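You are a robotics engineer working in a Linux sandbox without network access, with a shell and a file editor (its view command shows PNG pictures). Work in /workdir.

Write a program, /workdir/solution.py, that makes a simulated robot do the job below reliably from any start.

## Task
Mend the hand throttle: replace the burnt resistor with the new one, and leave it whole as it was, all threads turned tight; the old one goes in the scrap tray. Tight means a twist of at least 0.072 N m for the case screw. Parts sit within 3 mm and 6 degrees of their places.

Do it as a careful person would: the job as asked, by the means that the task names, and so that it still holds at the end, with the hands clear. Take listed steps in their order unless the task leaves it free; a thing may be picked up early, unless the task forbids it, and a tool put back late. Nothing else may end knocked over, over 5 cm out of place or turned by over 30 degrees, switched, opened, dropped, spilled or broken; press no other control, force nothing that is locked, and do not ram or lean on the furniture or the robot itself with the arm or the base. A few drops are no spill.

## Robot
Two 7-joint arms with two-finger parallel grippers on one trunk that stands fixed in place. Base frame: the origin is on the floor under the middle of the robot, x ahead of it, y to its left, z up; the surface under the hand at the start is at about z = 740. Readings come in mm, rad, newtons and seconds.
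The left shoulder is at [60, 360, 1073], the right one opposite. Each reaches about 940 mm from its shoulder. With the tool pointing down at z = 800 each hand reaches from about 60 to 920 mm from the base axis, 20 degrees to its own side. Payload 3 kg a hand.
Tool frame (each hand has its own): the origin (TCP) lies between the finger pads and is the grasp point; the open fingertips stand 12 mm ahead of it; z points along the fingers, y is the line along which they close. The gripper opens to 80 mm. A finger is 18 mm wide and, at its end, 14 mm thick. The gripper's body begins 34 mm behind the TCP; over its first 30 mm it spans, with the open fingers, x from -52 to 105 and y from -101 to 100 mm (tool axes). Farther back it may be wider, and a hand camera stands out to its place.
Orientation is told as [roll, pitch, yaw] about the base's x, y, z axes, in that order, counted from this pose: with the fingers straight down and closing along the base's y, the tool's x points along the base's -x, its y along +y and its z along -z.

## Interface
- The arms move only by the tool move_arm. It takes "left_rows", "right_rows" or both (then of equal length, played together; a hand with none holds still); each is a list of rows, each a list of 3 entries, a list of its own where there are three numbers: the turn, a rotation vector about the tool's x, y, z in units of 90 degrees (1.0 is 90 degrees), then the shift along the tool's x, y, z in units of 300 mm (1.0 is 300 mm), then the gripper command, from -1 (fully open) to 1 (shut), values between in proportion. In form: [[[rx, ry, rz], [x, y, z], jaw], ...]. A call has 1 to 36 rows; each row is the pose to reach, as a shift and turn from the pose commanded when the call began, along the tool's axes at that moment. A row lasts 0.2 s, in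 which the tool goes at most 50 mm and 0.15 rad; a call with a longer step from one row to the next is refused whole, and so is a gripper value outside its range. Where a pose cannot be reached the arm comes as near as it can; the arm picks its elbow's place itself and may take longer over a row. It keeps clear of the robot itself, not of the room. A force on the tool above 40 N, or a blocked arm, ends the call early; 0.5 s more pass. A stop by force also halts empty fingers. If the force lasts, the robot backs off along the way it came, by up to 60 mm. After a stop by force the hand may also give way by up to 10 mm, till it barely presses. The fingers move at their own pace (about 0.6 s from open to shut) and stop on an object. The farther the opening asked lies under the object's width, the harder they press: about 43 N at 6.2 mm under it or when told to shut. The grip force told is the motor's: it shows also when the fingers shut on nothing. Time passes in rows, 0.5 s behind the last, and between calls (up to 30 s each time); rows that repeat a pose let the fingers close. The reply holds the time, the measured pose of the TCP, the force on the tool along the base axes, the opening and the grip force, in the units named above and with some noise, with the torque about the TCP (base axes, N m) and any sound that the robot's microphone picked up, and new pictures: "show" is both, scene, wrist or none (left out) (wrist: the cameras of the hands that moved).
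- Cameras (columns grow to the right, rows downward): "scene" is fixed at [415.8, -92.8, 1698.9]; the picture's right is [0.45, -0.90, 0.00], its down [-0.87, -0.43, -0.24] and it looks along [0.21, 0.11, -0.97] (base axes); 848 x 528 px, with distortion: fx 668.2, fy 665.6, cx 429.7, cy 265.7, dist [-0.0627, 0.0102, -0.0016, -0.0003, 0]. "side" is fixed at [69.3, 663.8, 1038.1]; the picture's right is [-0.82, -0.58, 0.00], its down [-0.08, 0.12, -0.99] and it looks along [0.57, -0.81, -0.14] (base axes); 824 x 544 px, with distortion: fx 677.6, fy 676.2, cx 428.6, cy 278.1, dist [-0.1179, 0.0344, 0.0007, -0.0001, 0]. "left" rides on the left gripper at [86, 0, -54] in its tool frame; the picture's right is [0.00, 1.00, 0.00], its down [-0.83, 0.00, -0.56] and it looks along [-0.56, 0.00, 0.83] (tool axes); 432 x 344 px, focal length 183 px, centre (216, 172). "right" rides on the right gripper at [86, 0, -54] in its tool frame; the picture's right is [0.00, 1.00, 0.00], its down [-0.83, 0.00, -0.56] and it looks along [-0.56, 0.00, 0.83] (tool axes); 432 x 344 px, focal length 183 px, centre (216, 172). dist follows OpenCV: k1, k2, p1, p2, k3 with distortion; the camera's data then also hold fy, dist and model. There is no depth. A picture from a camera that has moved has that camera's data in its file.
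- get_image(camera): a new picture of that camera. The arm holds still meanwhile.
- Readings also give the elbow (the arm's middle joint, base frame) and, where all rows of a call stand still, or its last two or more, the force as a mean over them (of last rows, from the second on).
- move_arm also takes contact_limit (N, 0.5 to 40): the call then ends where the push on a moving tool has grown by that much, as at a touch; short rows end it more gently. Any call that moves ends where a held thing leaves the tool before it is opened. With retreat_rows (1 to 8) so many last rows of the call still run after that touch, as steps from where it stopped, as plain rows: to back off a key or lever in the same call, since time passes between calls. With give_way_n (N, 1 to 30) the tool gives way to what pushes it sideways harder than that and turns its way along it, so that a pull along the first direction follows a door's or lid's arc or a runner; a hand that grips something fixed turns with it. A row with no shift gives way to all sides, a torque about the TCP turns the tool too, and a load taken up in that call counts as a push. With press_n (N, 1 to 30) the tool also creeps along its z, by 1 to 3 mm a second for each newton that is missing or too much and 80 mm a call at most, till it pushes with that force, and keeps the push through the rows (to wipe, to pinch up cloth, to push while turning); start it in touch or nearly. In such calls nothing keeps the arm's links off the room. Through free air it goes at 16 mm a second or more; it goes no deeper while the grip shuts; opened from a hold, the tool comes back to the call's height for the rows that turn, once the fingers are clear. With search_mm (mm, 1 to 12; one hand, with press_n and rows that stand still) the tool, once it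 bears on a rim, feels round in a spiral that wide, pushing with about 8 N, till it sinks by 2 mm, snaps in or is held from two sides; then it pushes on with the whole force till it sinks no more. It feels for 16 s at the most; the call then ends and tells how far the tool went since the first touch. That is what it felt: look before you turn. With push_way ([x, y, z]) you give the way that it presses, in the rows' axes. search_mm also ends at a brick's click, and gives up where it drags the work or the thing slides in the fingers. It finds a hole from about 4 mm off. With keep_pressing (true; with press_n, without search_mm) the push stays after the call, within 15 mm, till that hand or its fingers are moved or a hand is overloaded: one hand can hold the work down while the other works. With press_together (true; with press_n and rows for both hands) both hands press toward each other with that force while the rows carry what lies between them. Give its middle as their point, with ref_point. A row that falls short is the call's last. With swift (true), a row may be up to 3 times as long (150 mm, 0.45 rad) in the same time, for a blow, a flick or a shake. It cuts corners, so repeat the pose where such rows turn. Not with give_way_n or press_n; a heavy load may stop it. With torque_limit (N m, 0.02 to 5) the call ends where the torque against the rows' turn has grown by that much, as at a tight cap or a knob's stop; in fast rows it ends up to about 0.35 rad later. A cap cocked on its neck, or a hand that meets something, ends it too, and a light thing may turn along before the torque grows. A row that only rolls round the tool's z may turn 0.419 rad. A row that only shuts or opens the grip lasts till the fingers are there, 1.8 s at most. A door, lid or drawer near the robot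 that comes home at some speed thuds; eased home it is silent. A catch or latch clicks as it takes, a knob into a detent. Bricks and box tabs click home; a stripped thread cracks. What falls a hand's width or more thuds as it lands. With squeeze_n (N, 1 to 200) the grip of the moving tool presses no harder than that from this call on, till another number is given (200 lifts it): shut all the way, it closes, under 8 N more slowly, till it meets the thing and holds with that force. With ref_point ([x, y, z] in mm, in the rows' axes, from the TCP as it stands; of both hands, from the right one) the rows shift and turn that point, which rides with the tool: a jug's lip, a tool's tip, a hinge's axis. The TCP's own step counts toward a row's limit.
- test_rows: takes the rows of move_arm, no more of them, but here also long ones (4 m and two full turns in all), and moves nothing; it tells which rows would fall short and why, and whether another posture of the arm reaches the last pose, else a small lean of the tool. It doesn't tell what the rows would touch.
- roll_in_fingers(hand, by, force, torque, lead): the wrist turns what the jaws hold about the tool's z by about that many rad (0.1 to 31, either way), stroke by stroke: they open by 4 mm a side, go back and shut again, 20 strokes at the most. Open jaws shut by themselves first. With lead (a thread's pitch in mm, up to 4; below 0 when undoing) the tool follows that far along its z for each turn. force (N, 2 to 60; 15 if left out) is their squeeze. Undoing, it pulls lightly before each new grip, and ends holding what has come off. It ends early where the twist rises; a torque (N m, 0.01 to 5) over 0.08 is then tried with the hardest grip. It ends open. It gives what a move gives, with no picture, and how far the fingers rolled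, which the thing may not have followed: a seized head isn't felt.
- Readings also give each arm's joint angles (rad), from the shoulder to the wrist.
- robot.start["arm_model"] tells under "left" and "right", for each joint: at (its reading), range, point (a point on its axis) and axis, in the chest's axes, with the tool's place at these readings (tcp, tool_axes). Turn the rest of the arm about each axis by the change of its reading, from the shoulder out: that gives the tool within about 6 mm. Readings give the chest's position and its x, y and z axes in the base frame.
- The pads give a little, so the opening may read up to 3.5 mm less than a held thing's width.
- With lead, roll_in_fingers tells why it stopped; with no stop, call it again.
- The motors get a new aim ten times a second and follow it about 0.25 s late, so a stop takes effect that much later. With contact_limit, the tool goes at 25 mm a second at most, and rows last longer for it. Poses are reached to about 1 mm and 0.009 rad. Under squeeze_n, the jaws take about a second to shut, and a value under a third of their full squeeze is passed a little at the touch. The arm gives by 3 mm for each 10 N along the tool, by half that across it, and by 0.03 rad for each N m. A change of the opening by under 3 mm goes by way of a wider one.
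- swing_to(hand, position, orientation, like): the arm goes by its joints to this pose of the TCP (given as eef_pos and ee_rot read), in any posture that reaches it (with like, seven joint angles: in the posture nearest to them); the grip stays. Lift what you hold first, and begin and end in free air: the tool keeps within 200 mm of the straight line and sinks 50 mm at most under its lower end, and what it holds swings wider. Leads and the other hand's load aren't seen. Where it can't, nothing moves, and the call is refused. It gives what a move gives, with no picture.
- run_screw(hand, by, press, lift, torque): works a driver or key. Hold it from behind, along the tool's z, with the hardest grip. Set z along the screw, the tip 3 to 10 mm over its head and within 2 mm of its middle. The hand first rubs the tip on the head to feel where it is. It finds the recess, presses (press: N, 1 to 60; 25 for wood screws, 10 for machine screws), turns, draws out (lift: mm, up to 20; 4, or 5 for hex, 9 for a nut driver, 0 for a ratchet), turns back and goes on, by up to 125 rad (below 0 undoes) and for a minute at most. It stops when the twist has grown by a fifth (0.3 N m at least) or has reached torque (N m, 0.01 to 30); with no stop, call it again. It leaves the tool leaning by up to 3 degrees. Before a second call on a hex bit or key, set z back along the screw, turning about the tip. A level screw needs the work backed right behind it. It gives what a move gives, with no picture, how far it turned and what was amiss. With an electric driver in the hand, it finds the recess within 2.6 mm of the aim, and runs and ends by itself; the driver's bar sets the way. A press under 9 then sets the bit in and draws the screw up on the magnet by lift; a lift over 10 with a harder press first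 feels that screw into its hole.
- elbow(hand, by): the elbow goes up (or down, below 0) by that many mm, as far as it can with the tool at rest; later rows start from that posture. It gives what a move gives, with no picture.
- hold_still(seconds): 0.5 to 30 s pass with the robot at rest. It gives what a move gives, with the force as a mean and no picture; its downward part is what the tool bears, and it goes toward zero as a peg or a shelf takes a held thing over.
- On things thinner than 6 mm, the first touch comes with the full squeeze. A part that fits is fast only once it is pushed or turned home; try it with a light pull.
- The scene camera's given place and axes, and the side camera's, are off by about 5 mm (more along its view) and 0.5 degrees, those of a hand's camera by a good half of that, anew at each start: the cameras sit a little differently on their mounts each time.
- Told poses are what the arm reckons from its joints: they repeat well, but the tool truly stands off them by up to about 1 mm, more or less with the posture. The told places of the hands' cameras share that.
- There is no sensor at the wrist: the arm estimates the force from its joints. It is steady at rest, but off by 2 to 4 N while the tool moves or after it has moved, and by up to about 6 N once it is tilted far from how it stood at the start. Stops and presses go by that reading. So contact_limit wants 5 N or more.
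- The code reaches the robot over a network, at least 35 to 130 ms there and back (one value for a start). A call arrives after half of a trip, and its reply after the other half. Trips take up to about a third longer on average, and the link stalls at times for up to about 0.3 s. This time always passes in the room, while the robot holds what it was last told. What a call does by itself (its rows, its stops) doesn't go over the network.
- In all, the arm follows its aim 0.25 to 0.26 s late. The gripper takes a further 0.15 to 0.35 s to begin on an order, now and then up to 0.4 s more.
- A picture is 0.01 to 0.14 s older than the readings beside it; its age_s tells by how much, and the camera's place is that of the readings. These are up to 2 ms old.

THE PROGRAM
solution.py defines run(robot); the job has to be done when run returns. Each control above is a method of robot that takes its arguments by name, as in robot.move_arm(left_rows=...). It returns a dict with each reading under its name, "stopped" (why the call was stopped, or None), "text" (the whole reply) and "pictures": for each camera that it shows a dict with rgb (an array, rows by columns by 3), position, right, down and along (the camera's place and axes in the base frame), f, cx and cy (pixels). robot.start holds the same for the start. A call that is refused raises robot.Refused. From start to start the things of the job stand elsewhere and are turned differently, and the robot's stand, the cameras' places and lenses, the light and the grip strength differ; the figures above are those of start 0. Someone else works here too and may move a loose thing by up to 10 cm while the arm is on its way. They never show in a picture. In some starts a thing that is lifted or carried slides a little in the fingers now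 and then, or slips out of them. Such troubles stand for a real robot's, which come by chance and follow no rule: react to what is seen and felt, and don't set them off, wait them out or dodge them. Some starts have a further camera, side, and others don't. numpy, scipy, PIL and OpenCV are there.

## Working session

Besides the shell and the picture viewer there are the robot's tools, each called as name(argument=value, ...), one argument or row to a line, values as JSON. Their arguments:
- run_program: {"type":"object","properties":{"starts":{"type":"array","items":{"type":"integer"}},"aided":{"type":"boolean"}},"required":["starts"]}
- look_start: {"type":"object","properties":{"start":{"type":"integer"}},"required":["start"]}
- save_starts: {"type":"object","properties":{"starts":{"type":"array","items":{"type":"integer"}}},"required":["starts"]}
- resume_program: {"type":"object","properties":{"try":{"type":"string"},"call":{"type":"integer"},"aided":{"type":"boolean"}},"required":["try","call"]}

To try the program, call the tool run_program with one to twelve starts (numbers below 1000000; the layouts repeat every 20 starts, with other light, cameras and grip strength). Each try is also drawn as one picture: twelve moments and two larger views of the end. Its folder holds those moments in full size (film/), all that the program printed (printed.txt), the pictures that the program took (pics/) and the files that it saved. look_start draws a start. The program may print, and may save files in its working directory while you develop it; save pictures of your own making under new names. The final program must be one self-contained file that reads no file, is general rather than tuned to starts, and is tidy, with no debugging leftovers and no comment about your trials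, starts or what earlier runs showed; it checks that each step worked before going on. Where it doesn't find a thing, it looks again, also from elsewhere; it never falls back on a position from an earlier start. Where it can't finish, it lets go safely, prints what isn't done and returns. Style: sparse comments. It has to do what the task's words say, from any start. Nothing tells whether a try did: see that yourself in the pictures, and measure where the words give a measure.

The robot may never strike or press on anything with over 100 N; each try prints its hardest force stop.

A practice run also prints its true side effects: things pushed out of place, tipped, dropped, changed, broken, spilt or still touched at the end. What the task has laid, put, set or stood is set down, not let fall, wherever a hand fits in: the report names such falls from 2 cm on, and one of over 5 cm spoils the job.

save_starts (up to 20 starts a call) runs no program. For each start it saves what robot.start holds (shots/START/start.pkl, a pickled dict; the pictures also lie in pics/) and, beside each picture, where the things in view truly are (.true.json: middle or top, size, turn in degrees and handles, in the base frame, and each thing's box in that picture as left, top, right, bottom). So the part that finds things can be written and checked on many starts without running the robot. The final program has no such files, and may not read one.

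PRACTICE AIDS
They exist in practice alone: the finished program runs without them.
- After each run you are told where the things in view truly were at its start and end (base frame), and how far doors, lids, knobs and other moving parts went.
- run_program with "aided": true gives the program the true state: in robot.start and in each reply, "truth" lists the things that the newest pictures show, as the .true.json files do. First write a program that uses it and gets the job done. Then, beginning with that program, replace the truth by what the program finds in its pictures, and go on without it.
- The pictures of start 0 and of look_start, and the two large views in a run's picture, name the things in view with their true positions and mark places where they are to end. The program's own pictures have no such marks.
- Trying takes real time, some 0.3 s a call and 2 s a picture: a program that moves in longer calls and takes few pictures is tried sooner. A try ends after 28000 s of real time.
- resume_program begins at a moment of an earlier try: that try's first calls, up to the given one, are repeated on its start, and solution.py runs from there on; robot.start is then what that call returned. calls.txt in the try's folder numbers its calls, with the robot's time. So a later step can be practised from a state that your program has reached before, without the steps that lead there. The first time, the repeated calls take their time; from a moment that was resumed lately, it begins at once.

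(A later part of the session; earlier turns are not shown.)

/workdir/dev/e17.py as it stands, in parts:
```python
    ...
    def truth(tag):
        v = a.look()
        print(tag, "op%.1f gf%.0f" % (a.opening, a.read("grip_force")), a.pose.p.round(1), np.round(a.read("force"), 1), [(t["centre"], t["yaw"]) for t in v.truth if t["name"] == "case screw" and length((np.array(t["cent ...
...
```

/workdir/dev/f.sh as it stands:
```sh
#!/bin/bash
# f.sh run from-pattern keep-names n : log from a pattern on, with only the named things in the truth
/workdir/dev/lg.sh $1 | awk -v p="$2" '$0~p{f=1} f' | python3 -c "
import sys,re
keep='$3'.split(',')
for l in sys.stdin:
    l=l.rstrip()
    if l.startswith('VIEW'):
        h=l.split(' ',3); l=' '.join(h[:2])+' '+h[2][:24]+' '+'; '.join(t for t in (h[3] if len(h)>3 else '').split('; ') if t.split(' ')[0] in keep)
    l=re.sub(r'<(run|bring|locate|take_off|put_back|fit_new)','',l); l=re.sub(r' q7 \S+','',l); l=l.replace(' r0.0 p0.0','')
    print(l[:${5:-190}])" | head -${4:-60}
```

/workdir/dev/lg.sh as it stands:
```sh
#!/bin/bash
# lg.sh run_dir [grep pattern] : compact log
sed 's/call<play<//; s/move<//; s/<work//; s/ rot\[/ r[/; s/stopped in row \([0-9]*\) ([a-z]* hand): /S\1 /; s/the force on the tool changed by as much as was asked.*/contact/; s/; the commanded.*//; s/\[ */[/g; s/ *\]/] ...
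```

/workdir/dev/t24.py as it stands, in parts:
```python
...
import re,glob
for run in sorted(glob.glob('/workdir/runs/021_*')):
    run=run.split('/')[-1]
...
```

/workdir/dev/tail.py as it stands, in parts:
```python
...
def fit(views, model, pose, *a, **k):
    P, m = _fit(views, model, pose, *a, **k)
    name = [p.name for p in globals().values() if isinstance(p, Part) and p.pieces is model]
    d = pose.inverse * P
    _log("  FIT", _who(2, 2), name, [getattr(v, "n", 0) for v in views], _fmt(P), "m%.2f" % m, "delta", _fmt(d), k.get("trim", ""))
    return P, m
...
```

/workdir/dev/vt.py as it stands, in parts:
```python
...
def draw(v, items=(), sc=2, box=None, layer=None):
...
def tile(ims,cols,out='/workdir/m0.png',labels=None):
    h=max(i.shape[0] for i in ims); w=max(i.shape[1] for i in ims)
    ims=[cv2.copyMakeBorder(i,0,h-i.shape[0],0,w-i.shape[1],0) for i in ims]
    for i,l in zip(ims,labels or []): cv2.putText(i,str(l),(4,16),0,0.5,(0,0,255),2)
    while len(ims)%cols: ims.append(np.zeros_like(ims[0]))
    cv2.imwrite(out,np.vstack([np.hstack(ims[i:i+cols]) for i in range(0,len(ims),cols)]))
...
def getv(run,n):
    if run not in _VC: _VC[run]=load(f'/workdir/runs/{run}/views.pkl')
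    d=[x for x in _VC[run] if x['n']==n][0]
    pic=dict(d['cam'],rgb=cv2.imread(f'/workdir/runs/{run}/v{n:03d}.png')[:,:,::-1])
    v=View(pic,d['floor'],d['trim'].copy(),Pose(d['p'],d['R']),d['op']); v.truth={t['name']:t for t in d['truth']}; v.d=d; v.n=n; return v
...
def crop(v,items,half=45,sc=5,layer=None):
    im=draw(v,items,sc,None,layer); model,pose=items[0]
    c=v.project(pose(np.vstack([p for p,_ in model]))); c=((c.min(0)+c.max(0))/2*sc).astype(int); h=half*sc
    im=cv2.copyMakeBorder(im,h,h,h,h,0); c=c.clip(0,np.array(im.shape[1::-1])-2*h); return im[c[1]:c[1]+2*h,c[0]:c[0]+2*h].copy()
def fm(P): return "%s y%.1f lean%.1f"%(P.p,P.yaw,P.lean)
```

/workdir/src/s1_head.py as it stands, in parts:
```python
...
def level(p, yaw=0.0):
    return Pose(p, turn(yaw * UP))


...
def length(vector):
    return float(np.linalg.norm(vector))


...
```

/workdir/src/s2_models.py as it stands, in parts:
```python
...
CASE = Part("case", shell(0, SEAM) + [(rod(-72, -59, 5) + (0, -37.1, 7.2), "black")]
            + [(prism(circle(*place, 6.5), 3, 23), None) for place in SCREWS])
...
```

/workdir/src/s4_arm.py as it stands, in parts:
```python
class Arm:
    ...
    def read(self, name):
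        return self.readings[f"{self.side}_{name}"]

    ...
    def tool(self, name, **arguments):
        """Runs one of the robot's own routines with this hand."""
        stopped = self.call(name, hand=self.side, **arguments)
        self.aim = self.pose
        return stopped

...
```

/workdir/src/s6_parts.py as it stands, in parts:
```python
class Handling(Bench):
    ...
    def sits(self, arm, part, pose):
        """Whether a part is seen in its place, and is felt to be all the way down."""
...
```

```bash
cd /workdir; dev/f.sh 026_start18 'tighten_by_hand False' case,screwdriver 130 260
```

```text
 = tighten_by_hand False t=901 #462
 = tighten_by_hand False t=901 #462
#463 903.2 l go<travel p[768.9 21.8 85.1] r[-0.2 0.1 -11.] F[-0.3 -2. -1.2] op80.1 gf0 q3 0.11
VIEW 464 look_at<see_case<find_ca case [749, 20, 757] y-91; screwdriver [759, 322, 794] y46 t88
 FIT see_case<find_case ['throttle'] [464] [739.53 25.95 0.] y-2.05 m0.93 delta [0.38 -1.12 0.] y-0.92
 = see_case throttle True t=903 #464
#465 905.9 l go<travel p[790. 303.8 199.4] r[-0.2 0.2 -2.2] F[1.5 -1.5 -3.3] op80.1 gf0 q3 0.04
VIEW 466 look_at<overview<find_dr screwdriver [759, 322, 794] y46 t88; case [749, 20, 757] y-91
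 SPOT find_driver<tighten_screws screwdriver [([754.0, 321.0], 0, 0.59)]
#467 909.4 l go<travel p[753.9 296.1 149.3] r[0.1 0.3 -92.2] F[-1.1 -1.2 -3.1] op80.1 gf0 q3 0.29
VIEW 468 look_at<find_driver<tigh screwdriver [759, 322, 794] y46 t88; case [749, 20, 757] y-91
#469 912.5 l go<travel p[779.7 320.3 149.2] r[0.1 0.2 -2.] F[0.4 -1.9 -0.8] op80.1 gf0 q3 0.01
VIEW 470 look_at<find_driver<tigh screwdriver [759, 322, 794] y46 t88; case [749, 20, 757] y-91
 FIT find_driver<tighten_screws [] [468, 470] [756.5 321.57 74.] r-1.2 p1.1 y-0.01 m0.60 delta [2.47 0.8 0.] r-1.2 p1.1 y-0.01
 = find_driver [755.13 320.08 0.03] r-1.2 p1.1 y-0.01 t=912 #470
#471 914.1 l go<travel p[756.2 321.7 118.6] r[0.1 0.2 -2.2] F[-0.2 -0.5 -1.1] op60.1 gf0 q3 0.01
#472 915.1 l go<travel p[756.6 321.4 104.] r[0.1 0.2 -2.2] F[1.2 -0.7 -1.2] op60.1 gf0 q3 0.01
#473 915.9 l go<pinch p[756.9 320.9 89.6] r[0.1 0.1 -2.2] F[0.1 -3.2 -1.1] op60.1 gf0 q3 0.01
#474 917.9 l feel<pinch p[756.4 322.2 73.7] r[0.1 0.2 -2.2] F[-0.6 -0.6 0.6] op60.1 gf0 q3 0.01
 = feel -0.20 t=918 #474
#475 919.5 l grip<pinch<tighten_screws p[756.3 321.9 74.1] r[-0.2 -0.2 -1.8] F[1.5 -3.8 -0.7] op31.5 gf27 q3 0.01
 = pinch t=920 #475
#476 922.0 l go<tighten_screws p[756. 322. 133.9] r[-0.2 -0.1 -1.8] F[0.2 -0.6 -4.5] op31.5 gf27 q3 0.01
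VIEW 477 tighten_screws screwdriver [759, 322, 854] y39 t88; case [749, 20, 757] y-91
 FIT best<find_tip [] [477] [754.69 320.19 59.83] r-1.1 p1.2 y-0.01 m0.00 delta [0. 0. 0.] y0.00
 FIT best<find_tip [] [477] [754.69 314.19 59.95] r-1.1 p1.2 y-0.01 m0.00 delta [0. 0. 0.] y0.00
 FIT best<find_tip [] [477] [754.68 326.19 59.71] r-1.1 p1.2 y-0.01 m0.00 delta [0. 0. 0.] y0.00
 FIT best<find_tip [] [477] [748.69 320.19 59.95] r-1.1 p1.2 y-0.01 m0.00 delta [0. 0. 0.] y0.00
 FIT best<find_tip [] [477] [748.69 314.19 60.07] r-1.1 p1.2 y-0.01 m0.00 delta [0. 0. 0.] y0.00
 FIT best<find_tip [] [477] [748.69 326.19 59.83] r-1.1 p1.2 y-0.01 m0.00 delta [0. 0. 0.] y0.00
 FIT best<find_tip [] [477] [761.23 315.52 59.79] r-1.1 p1.2 y-0.01 m0.77 delta [0.55 -4.66 0.] y0.00
 FIT best<find_tip [] [477] [761.19 315.44 59.79] r-1.1 p1.2 y-0.01 m0.77 delta [0.51 1.26 0.] y0.00
 FIT best<find_tip [] [477] [760.68 326.19 59.59] r-1.1 p1.2 y-0.01 m0.00 delta [0. 0. 0.] y0.00
 = find_tip t=922 #477
#478 924.5 l go<travel p[754.5 100.9 124.9] r[-0.1 -0.2 -2.2] F[1.1 -1. -2.1] op31.5 gf26 q3 0.05
VIEW 479 hover<tighten_with_drive screwdriver [757, 101, 845] y41 t88; case [749, 20, 757] y-91
 FIT best<find_tip [] [479] [759.96 94.34 50.81] r-4.7 p-4.2 y-2.06 m0.85 delta [0.21 -0.18 0.] y0.00
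 FIT best<find_tip [] [479] [759.97 94.32 50.82] r-4.7 p-4.2 y-2.06 m0.85 delta [0.22 5.8 0.] y0.00
 FIT best<find_tip [] [479] [760.01 100.5 50.29] r-4.7 p-4.2 y-2.06 m0.00 delta [0. 0. 0.] y0.00
 FIT best<find_tip [] [479] [753.78 94.74 50.34] r-4.7 p-4.2 y-2.06 m0.00 delta [0. 0. 0.] y0.00
 FIT best<find_tip [] [479] [755.85 83.58 51.44] r-4.7 p-4.2 y-2.06 m0.58 delta [2.54 -5.12 0.] y0.00
 FIT best<find_tip [] [479] [754.03 100.72 49.85] r-4.7 p-4.2 y-2.06 m0.00 delta [0. 0. 0.] y0.00
 FIT best<find_tip [] [479] [765.74 94.31 51.22] r-4.7 p-4.2 y-2.06 m0.00 delta [0. 0. 0.] y0.00
 FIT best<find_tip [] [479] [765.49 88.34 51.72] r-4.7 p-4.2 y-2.06 m0.00 delta [0. 0. 0.] y0.00
 FIT best<find_tip [] [479] [765.99 100.29 50.73] r-4.7 p-4.2 y-2.06 m0.00 delta [0. 0. 0.] y0.00
 = find_tip t=924 #479
#480 925.6 l go<travel p[772.6 67.8 124.2] r[0. -0.1 -2.2] F[0.9 -1.3 -2.9] op31.5 gf27 q3 0.05
VIEW 481 hover<tighten_with_drive screwdriver [775, 68, 844] y41 t88; case [749, 20, 757] y-91
#482 927.5 l feel<tighten_with_driver p[773.1 66.1 112.8] r[-0.1 -0.1 -2.2] F[0. -1.8 -1.4] op31.5 gf27 q3 0.05
 = feel -0.32 t=928 #482
#483 945.4 l call<tool<tighten_with_driver<tighten_screws p[777.1 63.2 103.7] r[2.8 1.8 -18.] F[0.3 -0.6 -1.2] op31.5 gf27 q3 0.07 ['turned: 0.0', 'stopped: the twist has grown']
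#484 946.1 l go<tighten_with_driver p[776.9 63.4 117.9] r[2.8 1.8 -18.] F[0.8 -1.6 -3.2] op31.5 gf27 q3 0.07
 = tighten_with_driver t=946 #484
#485 948.5 l go<travel p[681. 104. 123.7] r[-0.1 -0.2 -2.2] F[0.3 0.1 -2.4] op31.5 gf26 q3 0.05
VIEW 486 hover<tighten_with_drive screwdriver [683, 104, 843] y55 t87; case [749, 21, 757] y-92
 FIT best<find_tip [] [486] [686.27 98.2 49.53] r-4.9 p-4.4 y-2.05 m0.77 delta [-0.3 0.75 -0.] y0.00
 FIT best<find_tip [] [486] [686.28 91.46 50.13] r-4.9 p-4.4 y-2.05 m0.00 delta [0. 0. 0.] y0.00
 FIT best<find_tip [] [486] [686.28 98.23 49.53] r-4.9 p-4.4 y-2.05 m0.77 delta [-0.29 -5.22 -0.] y0.00
 FIT best<find_tip [] [486] [680.56 97.65 49.15] r-4.9 p-4.4 y-2.05 m0.00 delta [0. 0. 0.] y0.00
 FIT best<find_tip [] [486] [680.3 91.68 49.66] r-4.9 p-4.4 y-2.05 m0.00 delta [0. 0. 0.] y0.00
 FIT best<find_tip [] [486] [680.81 103.62 48.65] r-4.9 p-4.4 y-2.05 m0.00 delta [0. 0. 0.] y0.00
 FIT best<find_tip [] [486] [692.51 97.22 50.08] r-4.9 p-4.4 y-2.05 m0.00 delta [0. 0. 0.] y0.00
 FIT best<find_tip [] [486] [692.26 91.25 50.59] r-4.9 p-4.4 y-2.05 m0.00 delta [0. 0. 0.] y0.00
 FIT best<find_tip [] [486] [692.77 103.19 49.57] r-4.9 p-4.4 y-2.05 m0.00 delta [0. 0. 0.] y0.00
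 = find_tip t=948 #486
#487 950.0 l go<travel p[697.6 -0.1 124.4] r[0. -0.3 -2.2] F[0.3 -1.1 -2.8] op31.5 gf27 q3 0.06
VIEW 488 hover<tighten_with_drive screwdriver [700, 0, 844] y54 t87; case [749, 21, 757] y-92
#489 951.9 l feel<tighten_with_driver p[696.5 -1.3 112.7] r[0. -0.2 -2.2] F[0.3 -2.6 -1.3] op31.5 gf27 q3 0.06
 = feel -0.54 t=952 #489
#490 973.3 l call<tool<tighten_with_driver<tighten_screws p[700.9 -6.2 103.8] r[3.4 2.6 -44.1] F[0. 0.3 -0.5] op31.2 gf26 q3 0.15 ['turned: 0.0', 'stopped: the twist has grown']
#491 974.2 l go<tighten_with_driver p[700.9 -6.2 118.2] r[3.4 2.7 -44.1] F[0.5 -0.3 -3.] op31.2 gf26 q3 0.15
 = tighten_with_driver t=974 #491
#492 977.4 l go<travel p[752.2 325.3 133.6] r[0.2 0. -2.4] F[0.5 -2.4 -2.] op31.0 gf26 q3 0.00
VIEW 493 hover<return_driver<tigh screwdriver [755, 328, 853] y72 t85; case [748, 20, 757] y-92
 FIT best<find_tip [] [493] [757.22 323.4 59.13] r-4.0 p-4.0 y-2.27 m0.77 delta [-0.12 3.54 0.] y0.00
 FIT best<find_tip [] [493] [756.91 313.88 59.8] r-4.0 p-4.0 y-2.27 m0.00 delta [0. 0. 0.] y0.00
 FIT best<find_tip [] [493] [757.22 323.42 59.13] r-4.0 p-4.0 y-2.27 m0.77 delta [-0.12 -2.44 -0.] y0.00
 FIT best<find_tip [] [493] [751.19 320.1 58.97] r-4.0 p-4.0 y-2.27 m0.00 delta [0. 0. 0.] y0.00
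 FIT best<find_tip [] [493] [750.93 314.12 59.39] r-4.0 p-4.0 y-2.27 m0.00 delta [0. 0. 0.] y0.00
 FIT best<find_tip [] [493] [751.46 326.08 58.55] r-4.0 p-4.0 y-2.27 m0.00 delta [0. 0. 0.] y0.00
 FIT best<find_tip [] [493] [763.16 319.63 59.8] r-4.0 p-4.0 y-2.27 m0.00 delta [0. 0. 0.] y0.00
 FIT best<find_tip [] [493] [762.89 313.65 60.22] r-4.0 p-4.0 y-2.27 m0.00 delta [0. 0. 0.] y0.00
 FIT best<find_tip [] [493] [763.42 325.61 59.38] r-4.0 p-4.0 y-2.27 m0.00 delta [0. 0. 0.] y0.00
 = find_tip t=977 #493
 FIT return_driver<tighten_screws [] [493] [759.63 316.47 0.] y0.00 m1.00 delta [4.17 -3.97 0.] y0.00
#494 978.5 l go<return_driver p[760.9 316.8 117.4] r[1.3 3.8 -2.3] F[0.5 -0.8 -1.1] op31.0 gf26 q3 -0.01
#495 979.7 l feel<lower p[760.2 316. 112.8] r[1.3 3.8 -2.3] F[-0.6 -1.4 -0.2] op31.0 gf25 q3 -0.01
 = feel 0.49 t=980 #495
#496 981.4 l feel<lower p[760.1 316.6 99.9] r[1.3 3.8 -2.3] F[0.3 -0.3 -0.9] op31.0 gf26 q3 -0.01
 = feel 0.24 t=981 #496
#497 983.2 l feel<lower p[760. 316.3 92.5] r[1.3 3.8 -2.3] F[0.8 -0.4 0.9] op30.8 gf25 q3 -0.01 ["S6 contact
#498 984.4 l feel<lower p[760.2 316.3 92.5] r[1.3 3.8 -2.3] F[1. 0.2 -0.2] op30.8 gf25 q3 -0.01 ["S3 contact
 = feel 17.83 t=984 #498
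#499 985.2 l lower<return_driver p[760.2 316.2 92.5] r[1.3 3.8 -2.3] F[0.9 0.2 -0.1] op30.8 gf25 q3 -0.01
 = lower False t=985 #499
#500 986.4 l go<travel p[751.9 321.9 134.6] r[0.1 0. -2.4] F[0. -0.3 -4.1] op30.8 gf25 q3 0.00
VIEW 501 hover<return_driver<tigh screwdriver [757, 324, 837] y74 t85; case [748, 20, 757] y-92
 FIT best<find_tip [] [501] [756.91 319.92 60.13] r-1.4 p-3.9 y-2.36 m0.00 delta [0. 0. 0.] y0.00
 FIT best<find_tip [] [501] [756.66 313.93 60.27] r-1.4 p-3.9 y-2.36 m0.00 delta [0. 0. 0.] y0.00
 FIT best<find_tip [] [501] [757.17 325.91 59.99] r-1.4 p-3.9 y-2.36 m0.00 delta [0. 0. 0.] y0.00
 FIT best<find_tip [] [501] [750.93 320.17 59.72] r-1.4 p-3.9 y-2.36 m0.00 delta [0. 0. 0.] y0.00
 FIT best<find_tip [] [501] [750.67 314.17 59.86] r-1.4 p-3.9 y-2.36 m0.00 delta [0. 0. 0.] y0.00
 FIT best<find_tip [] [501] [751.19 326.16 59.58] r-1.4 p-3.9 y-2.36 m0.00 delta [0. 0. 0.] y0.00
 FIT best<find_tip [] [501] [762.89 319.67 60.54] r-1.4 p-3.9 y-2.36 m0.00 delta [0. 0. 0.] y0.00
 FIT best<find_tip [] [501] [762.64 313.68 60.68] r-1.4 p-3.9 y-2.36 m0.00 delta [0. 0. 0.] y0.00
 FIT best<find_tip [] [501] [763.15 325.67 60.4] r-1.4 p-3.9 y-2.36 m0.00 delta [0. 0. 0.] y0.00
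 = find_tip t=986 #501
 FIT return_driver<tighten_screws [] [501] [759.65 316.43 0.] y0.00 m1.00 delta [4.19 -4. 0.] y0.00
#502 987.4 l go<return_driver p[760. 316.7 117.5] r[1.7 3.7 -2.3] F[-0.7 -2.3 -3.7] op30.8 gf25 q3 -0.01
#503 988.6 l feel<lower p[760.2 316.2 112.] r[1.7 3.7 -2.3] F[0.6 -1.7 -1.7] op30.8 gf25 q3 -0.01
 = feel -0.60 t=989 #503
#504 990.4 l feel<lower p[760.2 316. 99.6] r[1.7 3.7 -2.3] F[-0.1 -1.3 -1.1] op30.8 gf24 q3 -0.01
 = feel 0.01 t=990 #504
#505 992.3 l feel<lower p[760.2 316.1 92.7] r[1.7 3.7 -2.3] F[1. -1.9 -0.3] op30.8 gf25 q3 -0.01 ["S6 contact
#506 993.6 l feel<lower p[760.2 316.4 92.7] r[1.7 3.7 -2.3] F[1.9 -1.3 -0.8] op30.8 gf25 q3 -0.01 ["S4 contact
 = feel 18.05 t=994 #506
#507 994.4 l lower<return_driver p[760.2 316.4 92.7] r[1.7 3.7 -2.3] F[1.9 -1.2 -0.8] op30.8 gf25 q3 -0.01
 = lower False t=994 #507
#508 995.5 l go<travel p[751. 322.3 134.3] r[0. 0. -2.] F[2.6 -0.7 -2.9] op30.8 gf25 q3 0.00
VIEW 509 hover<return_driver<tigh screwdriver [756, 324, 836] y75 t85; case [748, 20, 757] y-92
 FIT best<find_tip [] [509] [756.02 320.21 59.83] r-1.5 p-3.9 y-1.96 m0.00 delta [0. 0. 0.] y0.00
 FIT best<find_tip [] [509] [755.81 314.21 59.99] r-1.5 p-3.9 y-1.96 m0.00 delta [0. 0. 0.] y0.00
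 FIT best<find_tip [] [509] [756.24 326.2 59.68] r-1.5 p-3.9 y-1.96 m0.00 delta [0. 0. 0.] y0.00
 FIT best<find_tip [] [509] [750.04 320.41 59.43] r-1.5 p-3.9 y-1.96 m0.00 delta [0. 0. 0.] y0.00
 FIT best<find_tip [] [509] [749.82 314.42 59.58] r-1.5 p-3.9 y-1.96 m0.00 delta [0. 0. 0.] y0.00
 FIT best<find_tip [] [509] [750.25 326.41 59.27] r-1.5 p-3.9 y-1.96 m0.00 delta [0. 0. 0.] y0.00
 FIT best<find_tip [] [509] [762. 320. 60.24] r-1.5 p-3.9 y-1.96 m0.00 delta [0. 0. 0.] y0.00
 FIT best<find_tip [] [509] [761.79 314.01 60.4] r-1.5 p-3.9 y-1.96 m0.00 delta [0. 0. 0.] y0.00
 FIT best<find_tip [] [509] [762.22 326. 60.09] r-1.5 p-3.9 y-1.96 m0.00 delta [0. 0. 0.] y0.00
 = find_tip t=996 #509
```

```bash
cd /workdir; dev/f.sh 026_start18 '^#510' case,screwdriver 30 260; cat > dev/t26.py <<'E'
exec(open('/workdir/dev/vt.py').read())
r='026_start18'
ims=[draw(getv(r,n),(),1) for n in (211,244,477,493,501,509)]
tile(ims,3)
E
python3 dev/t26.py; tail -5 runs/026_start18/printed.txt
```

```text
#510 996.6 l go<return_driver p[760.2 315.8 117.3] r[1.2 3.8 -1.9] F[1. -0.8 -3.5] op30.8 gf25 q3 -0.01
#511 997.8 l feel<lower p[759.7 316.2 112.2] r[1.6 3.9 -1.9] F[0.5 -1.8 -2.8] op30.8 gf25 q3 -0.01
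 = feel -0.33 t=998 #511
#512 999.5 l feel<lower p[759.6 316.8 99.3] r[1.6 3.9 -1.9] F[0.6 -3.1 -2.5] op30.8 gf25 q3 -0.01
 = feel -0.35 t=1000 #512
#513 1001.4 l feel<lower p[760. 316.1 92.7] r[1.6 3.9 -1.9] F[0.7 -0.9 -0.7] op30.8 gf25 q3 -0.01 ["S6 contact
#514 1002.6 l feel<lower p[760.4 316. 92.7] r[1.6 3.9 -1.9] F[0.3 -0.5 -1.5] op30.8 gf24 q3 -0.01 ["S3 contact
 = feel 18.04 t=1003 #514
#515 1003.4 l lower<return_driver p[760.5 316. 92.7] r[1.6 3.9 -1.9] F[-0.1 -0.7 -1.3] op30.8 gf25 q3 -0.01
 = lower False t=1003 #515
 TROUBLE return_driver the screwdriver would not go back into its block
 TROUBLE tighten_screws the screwdriver would not go back into its block
#516 1005.2 l go<travel p[753.7 206.8 118.3] r[1.4 4. -1.9] F[2.2 -2.4 -1.7] op0.0 gf20 q3 0.02 ['S6 the held thing left the tool
 TROUBLE set_down the screwdriver slipped out of the fingers
#517 1006.5 l grip<let_go<release p[753.7 210.9 118.1] r[1.7 3.9 -1.7] F[1.1 -2.3 -1.6] op38.9 gf0 q3 0.02
#518 1007.7 l go<let_go p[755.5 209.8 143.4] r[1.7 3.9 -1.7] F[1.1 -0.4 -3.] op38.9 gf0 q3 0.02
 = recover t=1008 #518
#519 1011.5 l go<travel p[421.3 389.5 250.4] r[0.3 0. 0.] F[1.1 -1.5 -2.4] op38.9 gf0 q3 -0.11
#520 1013.0 l call<tool<park<clear_hands p[421.3 389.5 250.3] r[0.3 0. 0.] F[2.1 -0.8 -2.] op38.9 gf0 q3 -0.11
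 = clear_hands t=1013 #520
Stopped because the screwdriver would not go back into its block. Not done: tighten the screws, set the trigger straight.
```

View /workdir/m0.png

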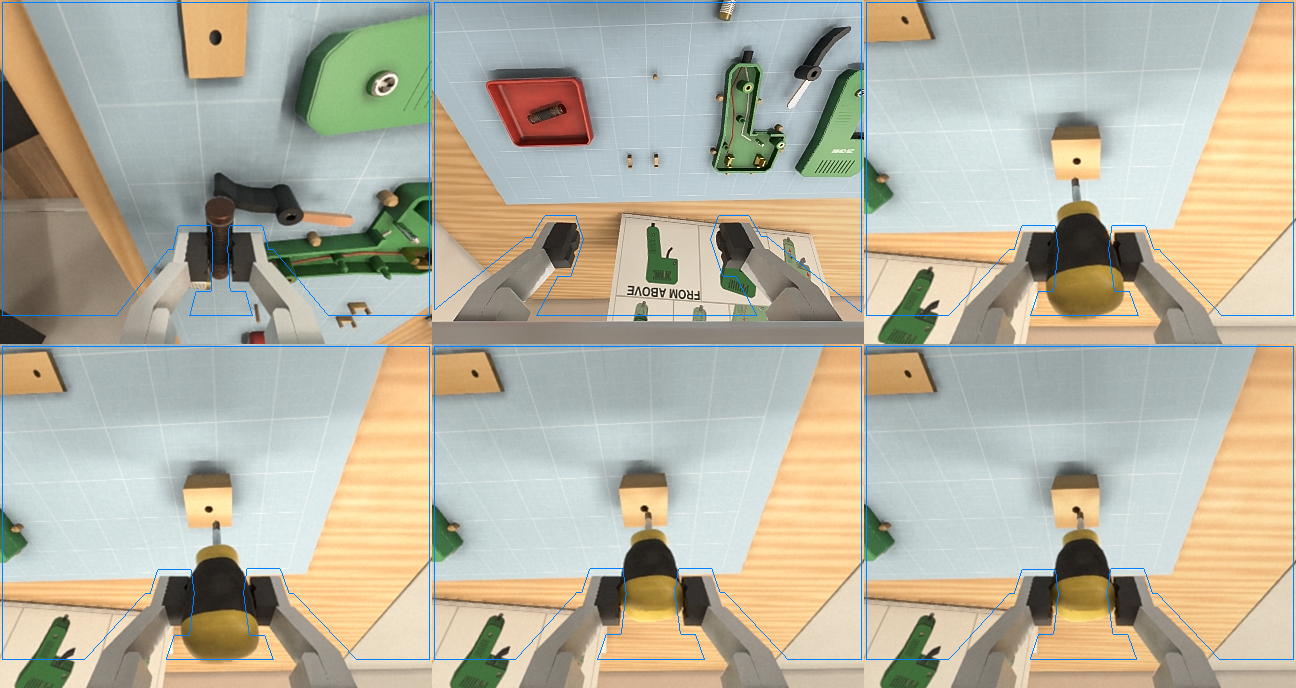

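```bash
cd /workdir; dev/f.sh 026_start38 'pick new' new,case 400 200 | grep -v "FIT explain\|SPOT\|go<\|^ = feel\|FIT see_case\|see_case" | head -120
```

```text
 = pick new resistor t=610 #326
VIEW 328 carry<set_down<fit new [650, -76, 783] y-13 t3; case [751, 19, 757] y-91
 FIT has_slid<set_down [] [328] [654. -76.24 45.46] r-179.9 p0.2 y-12.76 m0.79 delta [0.27 0.28 -0.06] r-0.0 p-0.1 y0.06
 = has_slid False t=611 #328
#329 613.6 l feel<lower p[654.5 -76.1 23.1] r[-0.1 -0.1 167.3] F[0.1 0.8 -1.2] op11.6 gf35 q3 0.70
#330 615.2 l feel<lower p[654.6 -76.7 15.5] r[-0.1 0.1 167.3] F[-0.5 0.5 1.8] op11.6 gf34 q3 0.69
#331 615.9 l lower<set_down p[654.3 -75.9 15.6] r[-0.1 0. 167.3] F[0. 0.4 -0.2] op11.6 gf34 q3 0.69
 = lower True t=616 #331
 = set_down t=618 #333
#336 627.2 l call<tool<park<use p[420.4 390.3 249.3] r[-0.3 -0.2 0.] F[-0.2 0.5 0.1] op19.5 gf0 q3 -0.03
VIEW 340 look_at<measure<b new [651, -76, 752] y-13; case [751, 19, 757] y-91
VIEW 342 look_at<measure<b new [651, -76, 752] y-13; case [751, 19, 757] y-91
 = measure new resistor [651.83 -75.22 6.4] y167.15 m1.02 t=638 #342
 = sits new resistor False t=638 #342
 = choose_grip new resistor [651.83 -75.22 17.9] [0. -0. -103.] w49 t=638 #342
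#345 643.8 l feel<pinch p[651.9 -75.5 17.9] r[0. 0. -102.6] F[0.3 -1.6 -1.] op56.8 gf0 q3 0.41
#346 645.5 l grip<pinch<pick p[651.8 -75.4 17.8] r[-0.1 0. -102.7] F[0. -1.1 -0.6] op49.2 gf34 q3 0.41
 = pinch t=646 #346
 = pick new resistor t=647 #347
VIEW 349 carry<deliver<fit_ new [812, 23, 784] y-91 t18; case [751, 19, 757] y-91
 FIT has_slid<deliver [] [349] [810.4 23.8 49.02] r179.8 p-16.1 y-0.44 m0.95 delta [0.79 -0. -0.94] r-0.0 p0.1 y-0.27
 = has_slid False t=650 #349
VIEW 351 carry<deliver<fit_ new [813, 24, 783] y-92 t18; case [751, 19, 757] y-91
#352 652.0 l feel<lower p[809.9 24.1 37.3] r[0. 16. 178.9] F[-0.8 0.8 1.] op49.2 gf34 q3 0.49
#353 653.6 l feel<lower p[809.8 23.5 30.2] r[0. 16.1 178.9] F[-1.6 1.5 1.1] op49.2 gf33 q3 0.48
#354 654.3 l lower<deliver p[809.5 23.5 30.1] r[0. 16. 178.9] F[-1.3 1.2 0.1] op49.2 gf34 q3 0.48
 = lower True t=654 #354
#359 664.9 l call<tool<park<use p[419.8 390.8 250.] r[0.1 -0.3 -0.1] F[1.5 -0.2 -0.3] op57.1 gf0 q3 -0.05
VIEW 363 look_at<measure<b new [812, 23, 760] y-91 t21; case [751, 19, 757] y-91
VIEW 365 look_at<measure<b new [812, 23, 760] y-91 t21; case [751, 19, 757] y-91
 = measure new resistor [813.27 24.06 13.6] y89.43 m0.99 t=675 #365
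#368 679.6 l feel<touch p[811.1 24.7 33.1] r[0.3 -16. -1.] F[0.7 0. -0.1] op0.0 gf26 q3 0.01 ["S7 contact
#369 680.8 l feel<touch p[811. 24.6 33.1] r[0.3 -15.9 -1.] F[0.2 -0.2 0.2] op0.0 gf26 q3 0.01 ["S3 contact
 = touch 1.67 t=681 #369
 = sits new resistor False t=682 #370
 = choose_grip new resistor [811.2 21.1 22.37] [-0. -13. -91.] w12 t=682 #370
VIEW 372 look_at<free_place new [812, 23, 760] y-91 t23; case [751, 19, 757] y-91
VIEW 374 look_at<overview<free_pl new [812, 23, 760] y-91 t23; case [751, 19, 757] y-91
 = free_place new resistor [641.78 -74.81 6.4] y89.10 t=687 #374
#377 693.8 l feel<pinch p[811.2 21.3 22.4] r[13. -0.1 -91.] F[-0.1 0. 0.6] op19.8 gf0 q3 0.23
#378 694.9 l grip<pinch<pick p[811.3 21.3 22.3] r[13. -0.1 -91.] F[-0.2 0. 0.3] op11.6 gf34 q3 0.23
 = pinch t=695 #378
 = pick new resistor t=696 #379
VIEW 381 carry<set_down<fit new [642, -76, 784] y-90 t10; case [751, 19, 757] y-91
 FIT has_slid<set_down [] [381] [642.75 -77.37 46.37] r-180.0 p-0.5 y89.39 m0.94 delta [0.03 0.35 -0.37] r0.0 p0.4 y0.02
 = has_slid False t=698 #381
#382 701.2 l feel<lower p[641.6 -78.1 22.5] r[0.1 0.2 -90.6] F[0.2 -0.6 -1.1] op11.6 gf34 q3 0.34
#383 702.7 l feel<lower p[642. -77.7 15.3] r[0.1 0.1 -90.6] F[-0.3 1.4 2.2] op11.6 gf34 q3 0.33
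#384 703.5 l lower<set_down p[642.1 -77.7 15.4] r[0.1 0.2 -90.6] F[0.3 0.6 0.7] op11.6 gf34 q3 0.33
 = lower True t=704 #384
 = set_down t=706 #386
VIEW 390 look_at<measure<b new [643, -76, 753] y-91 t5; case [751, 19, 757] y-91
VIEW 392 look_at<measure<b new [643, -76, 753] y-91 t5; case [751, 19, 757] y-91
 = measure new resistor [644.07 -75.16 6.4] y88.95 m0.96 t=715 #392
 = sits new resistor False t=715 #392
 = choose_grip new resistor [644.07 -75.16 17.9] [0. -0. 179.] w49 t=715 #392
#396 723.6 l feel<pinch p[643.7 -74.7 18.] r[-0.1 -0.1 178.9] F[1.1 -0.2 -0.2] op56.8 gf0 q3 0.55
#397 725.3 l grip<pinch<pick p[643.7 -74.6 17.9] r[-0.1 -0.1 178.9] F[0.9 -0.2 -0.1] op49.2 gf34 q3 0.55
 = pinch t=725 #397
 = pick new resistor t=727 #398
VIEW 400 carry<deliver<fit_ new [813, 23, 782] y-90 t11; case [751, 19, 757] y-91
 FIT has_slid<deliver [] [400] [811.71 23.18 47.31] r179.5 p-16.3 y0.26 m0.93 delta [1.37 0. 0.7] r-0.0 p0.3 y-0.83
 = has_slid False t=730 #400
VIEW 402 carry<deliver<fit_ new [813, 23, 782] y-90 t11; case [751, 19, 757] y-91
#403 732.0 l feel<lower p[810.2 22.8 37.4] r[0.3 16.2 179.3] F[-0.2 -0.7 -0.3] op48.8 gf32 q3 0.44
#404 733.5 l feel<lower p[809.7 23.6 30.2] r[0.1 16.2 179.3] F[-1.1 0.3 2.8] op48.8 gf33 q3 0.43
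#405 734.3 l lower<deliver p[809.7 23.6 30.2] r[0.2 16.2 179.3] F[-0.5 0.2 2.5] op48.8 gf33 q3 0.43
 = lower True t=734 #405
#410 744.7 l call<tool<park<use p[419.5 389.8 250.] r[0.2 -0.3 0.1] F[-0.2 -0.2 0.2] op56.8 gf0 q3 -0.05
VIEW 414 look_at<measure<b new [812, 24, 760] y-90 t23; case [751, 20, 757] y-90
VIEW 416 look_at<measure<b new [812, 24, 760] y-90 t23; case [751, 20, 757] y-90
 = measure new resistor [813.2 24.21 13.6] y89.80 m0.98 t=756 #416
#419 760.2 l feel<touch p[810.8 24.5 33.] r[0.1 -15.8 -0.5] F[0.3 1.6 0.] op0.0 gf26 q3 0.00 ["S7 contact
#420 761.5 l feel<touch p[810.8 24.4 33.1] r[0.1 -15.8 -0.5] F[0.1 0.4 0.2] op0.0 gf26 q3 0.00 ["S4 contact
 = touch 1.67 t=762 #420
 = sits new resistor False t=762 #421
 = choose_grip new resistor [811.15 21.23 22.37] [-0. -13. -91.] w12 t=762 #421
VIEW 423 look_at<free_place new [812, 24, 760] y-90 t23; case [751, 20, 757] y-90
VIEW 425 look_at<overview<free_pl new [812, 24, 760] y-90 t23; case [751, 20, 757] y-90
 = free_place new resistor [641.7 -75.07 6.4] y89.42 t=768 #425
#428 775.3 l feel<pinch p[810.7 21.2 21.7] r[13.1 0.2 -90.6] F[0.5 -0.8 0.1] op19.8 gf0 q3 0.23
#429 776.4 l grip<pinch<pick p[810.9 21.1 22.] r[12.6 0.1 -90.6] F[0.6 -0.9 -0.3] op11.6 gf34 q3 0.23
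 = pinch t=776 #429
 = pick new resistor t=778 #430
VIEW 432 carry<set_down<fit new [641, -74, 783] y-91 t10; case [751, 20, 757] y-90
 FIT has_slid<set_down [] [432] [642.45 -76.5 45.8] r-179.9 p-0.2 y89.08 m0.94 delta [0.11 0.55 -0.5] r0.0 p0.2 y0.11
 = has_slid False t=780 #432
#433 782.5 l feel<lower p[641.4 -79. 22.6] r[-0.2 -0.1 -90.9] F[-0.7 -0.4 -0.5] op11.6 gf34 q3 0.31
#434 784.1 l feel<lower p[642. -78.3 14.8] r[-0.2 0. -90.8] F[-0.6 0. 1.9] op11.6 gf34 q3 0.31
#435 784.9 l lower<set_down p[642. -78.3 14.8] r[-0.2 -0.1 -90.8] F[-0.6 -0.2 1.2] op11.6 gf34 q3 0.31
 = lower True t=785 #435
 = set_down t=787 #437
VIEW 441 look_at<measure<b new [643, -76, 753] y-90 t4; case [751, 20, 757] y-90
VIEW 443 look_at<measure<b new [643, -76, 753] y-90 t4; case [751, 20, 757] y-90
 = measure new resistor [643.85 -75.36 6.4] y89.37 m0.97 t=796 #443
 = sits new resistor False t=796 #443
 = choose_grip new resistor [643.85 -75.36 17.9] [0. -0. 179.] w49 t=796 #443
#447 805.0 l feel<pinch p[643.9 -75.2 17.8] r[-0.2 0.1 179.3] F[0.4 1. -0.7] op56.8 gf0 q3 0.54
#448 806.7 l grip<pinch<pick p[644. -75.1 17.9] r[-0.2 0.1 179.3] F[1.2 0.5 -0.4] op49.2 gf34 q3 0.54
 = pinch t=807 #448
 = pick new resistor t=808 #449
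VIEW 451 carry<deliver<fit_ new [813, 24, 783] y-90 t12; case [751, 20, 757] y-90
 FIT has_slid<deliver [] [451] [811.13 24.29 48.81] r179.7 p-16.3 y-0.21 m0.91 delta [0.95 0. -0.67] r-0.0 p0.2 y-0.38
 = has_slid False t=810 #451
VIEW 453 carry<deliver<fit_ new [813, 24, 783] y-90 t12; case [751, 20, 757] y-90
#454 812.6 l feel<lower p[810.2 24.9 37.9] r[0.1 16. 179.4] F[-1. 0. -0.3] op49.2 gf34 q3 0.46
#455 814.2 l feel<lower p[810.7 24.5 30.4] r[0. 16.1 179.4] F[0. -0.2 3.4] op49.2 gf33 q3 0.46
#456 814.9 l lower<deliver p[810.5 24.5 30.5] r[0.1 16. 179.4] F[-0.4 -0.6 1.3] op49.2 gf34 q3 0.46
 = lower True t=815 #456
#461 825.7 l call<tool<park<use p[419.4 390.4 251.1] r[-0.4 -0.1 -0.1] F[1.4 -0.8 -0.1] op57.1 gf0 q3 -0.06
VIEW 465 look_at<measure<b new [812, 24, 760] y-90 t16; case [751, 20, 757] y-90
VIEW 467 look_at<measure<b new [812, 24, 760] y-90 t16; case [751, 20, 757] y-90
 = measure new resistor [812.95 25.56 13.6] y89.63 m0.99 t=836 #467
#470 840.2 l feel<touch p[811.1 26.7 33.] r[0. -16. -0.3] F[0.1 -0.7 0.1] op0.0 gf26 q3 0.00 ["S6 contact
#471 841.5 l feel<touch p[810.8 26.7 32.9] r[0. -16. -0.3] F[0.3 -1. 0.6] op0.0 gf26 q3 0.00 ["S3 contact
 = touch 1.48 t=842 #471
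 = sits new resistor True t=842 #472
 = bring new resistor t=842 #472
 = fit_new t=842 #472
VIEW 476 look_at<measure<b new [812, 24, 760] y-90 t23; case [751, 20, 757] y-90Traceback (most recent call last):
  File "<string>", line 9, in <module>
    print(l[:200])
    ~~~~~^^^^^^^^^
BrokenPipeError: [Errno 32] Broken pipe
```

```bash
cd /workdir; grep "see_case" runs/026_start26/log.txt | grep FIT | head -12 | cut -c1-170; cat > dev/t26.py <<'E'
exec(open('/workdir/dev/vt.py').read())
r='026_start26'
ims=[]
for n in (142,144):
    v=getv(r,n); P,m=fit([v],CASE.pieces,level((741,-24.5,0),0),reach=(8,4,2)); print(fm(P),m); ims+= [crop(v,[(CASE.pieces,P)],110,2),crop(v,[(CASE.pieces,P)],110,2,'green')]
tile(ims,4)
E
python3 dev/t26.py
```

```text
  FIT see_case<find_case ['throttle'] [41] [740.62 -24.61   0.  ] r0.0 p0.0 y-0.17 m0.94 delta [0.11 0.16 0.  ] r0.0 p0.0 y0.02 
  FIT see_case<find_case ['throttle'] [79] [740.15 -25.29   0.  ] r0.0 p0.0 y-0.24 m0.92 delta [-0.47 -0.68  0.  ] r0.0 p0.0 y-0.08 
  FIT see_case<measure ['throttle'] [118] [738.98 -25.1    0.  ] r0.0 p0.0 y0.95 m0.88 delta [-1.18  0.18  0.  ] r0.0 p0.0 y1.19 
  FIT see_case<find_case ['case'] [142] [739.21 -25.19   0.  ] r0.0 p0.0 y1.11 m0.49 delta [ 0.23 -0.1   0.  ] r0.0 p0.0 y0.16 
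  FIT see_case<find_case ['case'] [142] [774.33  47.36   0.  ] r0.0 p0.0 y165.45 m0.04 delta [ 0.03 -1.5   0.  ] r0.0 p0.0 y0.45 
  FIT see_case<find_case ['case'] [144] [739.45 -25.12   0.  ] r0.0 p0.0 y0.71 m0.65 delta [ 0.47 -0.03  0.  ] r0.0 p0.0 y-0.24 
  FIT see_case<find_case ['case'] [150] [739.12 -25.37   0.  ] r0.0 p0.0 y1.19 m0.47 delta [-0.33 -0.25  0.  ] r0.0 p0.0 y0.47 
  FIT see_case<find_case ['case'] [150] [774.38  47.93   0.  ] r0.0 p0.0 y163.19 m0.04 delta [ 0.6  -1.96  0.  ] r0.0 p0.0 y-1.81 
  FIT see_case<find_case ['case'] [152] [739.26 -25.03   0.  ] r0.0 p0.0 y0.60 m0.64 delta [-0.18  0.09  0.  ] r0.0 p0.0 y-0.12 
  FIT see_case<find_case ['case'] [160] [739.03 -25.38   0.  ] r0.0 p0.0 y1.14 m0.47 delta [-0.24 -0.34  0.  ] r0.0 p0.0 y0.54 
  FIT see_case<find_case ['case'] [160] [774.4   45.75   0.  ] r0.0 p0.0 y164.47 m0.05 delta [-0.18  0.18  0.  ] r0.0 p0.0 y-0.53 
  FIT see_case<find_case ['case'] [162] [739.44 -25.15   0.  ] r0.0 p0.0 y0.65 m0.63 delta [ 0.17 -0.12  0.  ] r0.0 p0.0 y0.05 
[739.21 -25.17   0.  ] y1.1 lean0.0 0.47058823529411764
[739.49 -25.13   0.  ] y0.7 lean0.0 0.6464088397790055
```

View /workdir/m0.png

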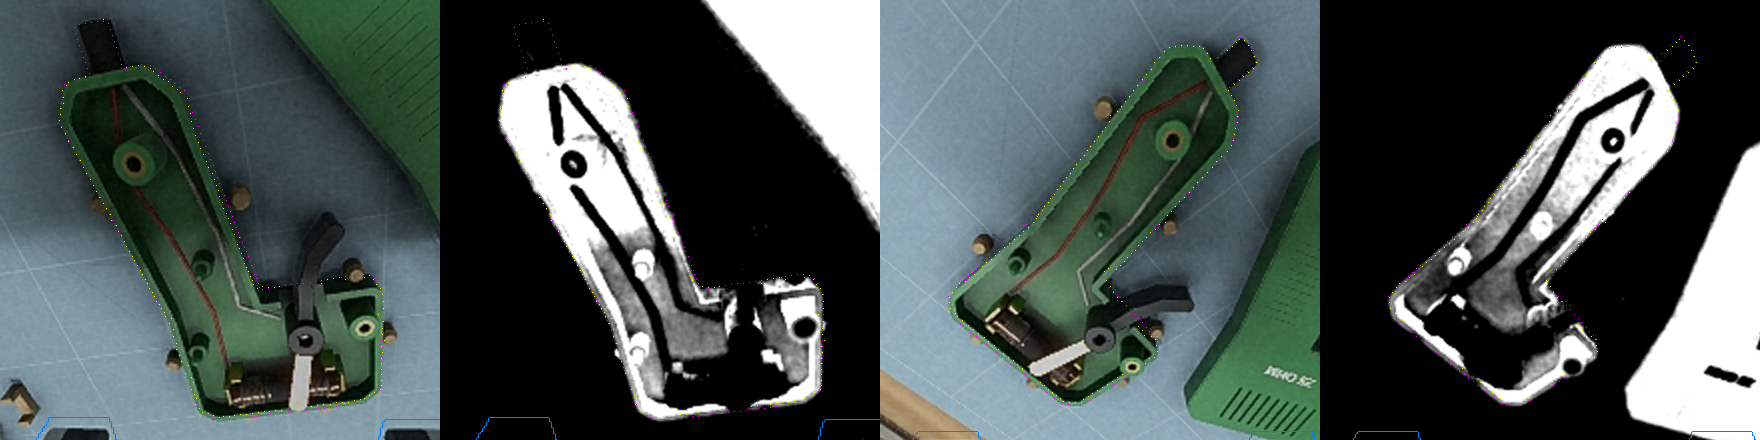

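```bash
cd /workdir; cat > dev/t27.py <<'E'
import re,glob
for run in sorted(glob.glob('/workdir/runs/026_*')+glob.glob('/workdir/runs/021_*')):
    L=open(run+'/log.txt').read().split('\n'); out=[]; last=[]; pitch=0
    for l in L:
        m=re.match(r'#\d+ \S+ (\w) .*touch<sits.* rot\[\s*(\S+)\s+(\S+)',l)
        if m: pitch=m[1]+'%.0f'%float(m[3])
        m=re.match(r'  = touch (\S+)',l)
        if m: last.append(f'{m[1]}({pitch})')
        m=re.match(r'  = measure',l)
        if m: last=[]
        m=re.match(r'  = sits (\w+)',l)
        if m and last: out.append(m[1][:4]+' '+' '.join(last))
    print(run[-11:],' | '.join(out))
E
python3 dev/t27.py; cat > dev/t28.py <<'E'
exec(open('/workdir/dev/vt.py').read())
import re,glob
for run in sorted(glob.glob('/workdir/runs/026_*')+glob.glob('/workdir/runs/021_*')):
    r=run.split('/')[-1]; L=open(run+'/log.txt').read().split('\n'); out=[]
    for l in L:
        m=re.match(r'VIEW (\d+)',l)
        if m: n=int(m[1])
        m=re.match(r'  SPOT guesses\S* (.*?) (\[.*)',l)
        if m:
            v=getv(r,n); T=v.truth.get(m[1]); s=[]
            for p,y,sc in eval(m[2]):
                ok=T and length(np.subtract(p,T['centre'][:2]))<20
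                s.append(('T' if ok else 'f')+'%.2f'%sc+'(%d,%d)'%tuple(np.array(p)-v.tool.p[:2]))
            out.append(m[1][:4]+' '+' '.join(s))
    print(r,' | '.join(out))
E
python3 dev/t28.py
```

```text
/021_start0 new 0.80(0) | trig -0.20(0) | cove -0.00(0) -0.00(0)
/021_start1 new 0.50(0) | trig -0.30(0) | cove -0.00(0) -0.10(0)
021_start10 
021_start11 new 0.50(0) | trig -0.60(0) | cove -0.20(0) -0.00(0)
021_start12 new 1.00(0) | trig -0.20(0) | cove 0.20(0) 0.20(0)
021_start13 new 0.59(0) | trig -0.41(0) | cove -0.11(0) -0.11(0)
021_start14 new 1.00(0) | trig -0.10(0) | cove 0.20(0) 0.31(0)
021_start15 new 1.10(0) | trig 0.00(0) | cove 0.30(0) 0.00(0)
021_start16 new 0.60(0) | trig -0.70(0) | cove -0.20(0) -0.20(0)
021_start18 
/021_start7 new 0.60(0) | trig -0.30(0) | cove 0.10(0) 0.10(0)
/021_start8 new 0.59(0) | trig -0.41(0) | cove 0.39(0) 0.19(0)
026_start18 new 1.07(0) | trig -0.39(0) | cove 0.10(0) 0.00(0)
026_start21 new 0.69(0) | trig -0.31(0) | cove -0.01(0) 0.10(0)
026_start22 new 0.80(0) | trig -0.30(0) | cove 0.20(0) 0.20(0)
026_start23 new 0.90(0) | trig -0.19(0) | cove 0.30(0) 0.20(0)
026_start25 new 0.80(0) | trig -0.40(0) | cove -0.10(0) 0.30(0)
026_start26 new 0.76(0) | trig 0.82(0) | cove 1.22(0) -0.00(0)
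026_start29 new 0.51(0) | trig -0.50(0) | cove -0.10(0) 0.00(0)
026_start30 new 0.81(0) | trig -0.20(0) | cove -0.10(0) 0.20(0)
026_start37 new 0.82(0) | trig -0.40(0) | cove 0.00(0) -0.10(0)
026_start38 new 1.67(0) | new 1.67(0) | new 1.48(0) | trig -0.40(0) | cove 0.00(0) 0.01(0)
026_start39 new 0.60(0) | trig -0.38(0) | cove 0.10(0) 0.20(0)
/026_start7 new 0.80(0) | trig -0.29(0) | cove 0.30(0) 0.20(0)
021_start0 scra T0.76(13,-92) f0.46(-13,-71) | new  T0.98(72,55) f0.61(84,71)
021_start1 scra T0.87(-22,-91) f0.53(8,-102) | new  T1.08(-88,48) T0.65(-71,36)
021_start10 
021_start11 scra T0.72(-41,-10) f0.46(-35,-44) | new  f0.79(264,-124) f0.66(266,142) | new  T1.14(-89,-46) f0.80(-33,173)
021_start12 scra T0.87(-49,-137) f0.52(-49,-171) | new  f0.68(241,239) f0.58(29,-11) | new  T0.95(2,-7) f0.72(-12,163)
021_start13 scra T0.65(40,-99) | new  T0.94(74,16) T0.61(88,1)
021_start14 scra T0.87(-48,-138) f0.52(-48,-172) | new  T0.98(-102,-10) f0.67(-82,-16)
021_start15 scra T0.97(-47,-137) f0.57(-47,-171) | new  T0.84(105,178) f0.58(32,-10)
021_start16 scra T0.96(-48,-138) f0.56(-48,-104) | new  T1.08(-77,41) T0.67(-58,45)
021_start18 
021_start7 scra T0.84(-51,-138) f0.51(-48,-172) | new  T1.12(-109,26) f0.66(-106,47)
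021_start8 scra T0.88(-49,-139) f0.52(-49,-173) | new  T1.05(66,-78) f0.63(222,124)
026_start18 scra T0.79(-14,-136) f0.48(-14,-102) | new  f0.64(163,305) f0.57(183,325) | new  T0.96(-71,46) f0.93(-35,244)
026_start21 scra T0.80(12,-89) f0.49(-18,-79) | new  T1.13(-53,48) T0.70(-38,34)
026_start22 scra T0.92(-16,-137) f0.54(-16,-172) | new  T0.98(29,17) f0.66(-27,195)
026_start23 scra T0.66(58,-87) | new  T1.12(-82,22) f0.80(294,-142)
026_start25 scra T0.90(-16,-139) f0.53(-16,-173) | new  T1.10(-36,-39) f0.67(-20,-27)
026_start26 scra T0.86(-18,-137) f0.53(-18,-103) | new  T1.01(104,-29) f0.76(45,48)
026_start29 scra T0.80(-19,-139) f0.49(-19,-104) | new  T0.87(41,-61) T0.60(50,-43)
026_start30 scra T0.56(-17,-44) | new  T0.92(-43,242) f0.63(-57,187)
026_start37 scra T0.88(-20,-135) f0.52(-20,-100) | new  T1.12(-93,64) f0.72(-32,197)
026_start38 scra T0.89(-16,-138) f0.54(-16,-104) | scra T0.85(43,-178) f0.53(43,-144) | scra  | scra  | scra T0.61(-3,13) | scra  | scra  | new  f0.57(63,-7) f0.56(-45,211) | new  T1.10(-74,47) f0.78(355,162)
026_start39 scra T0.72(12,-75) f0.47(-8,-101) | new  T1.04(-32,51) T0.63(-28,31)
026_start7 scra T0.80(-19,-138) f0.49(-19,-104) | new  T1.18(-76,24) T0.71(-80,5)
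```

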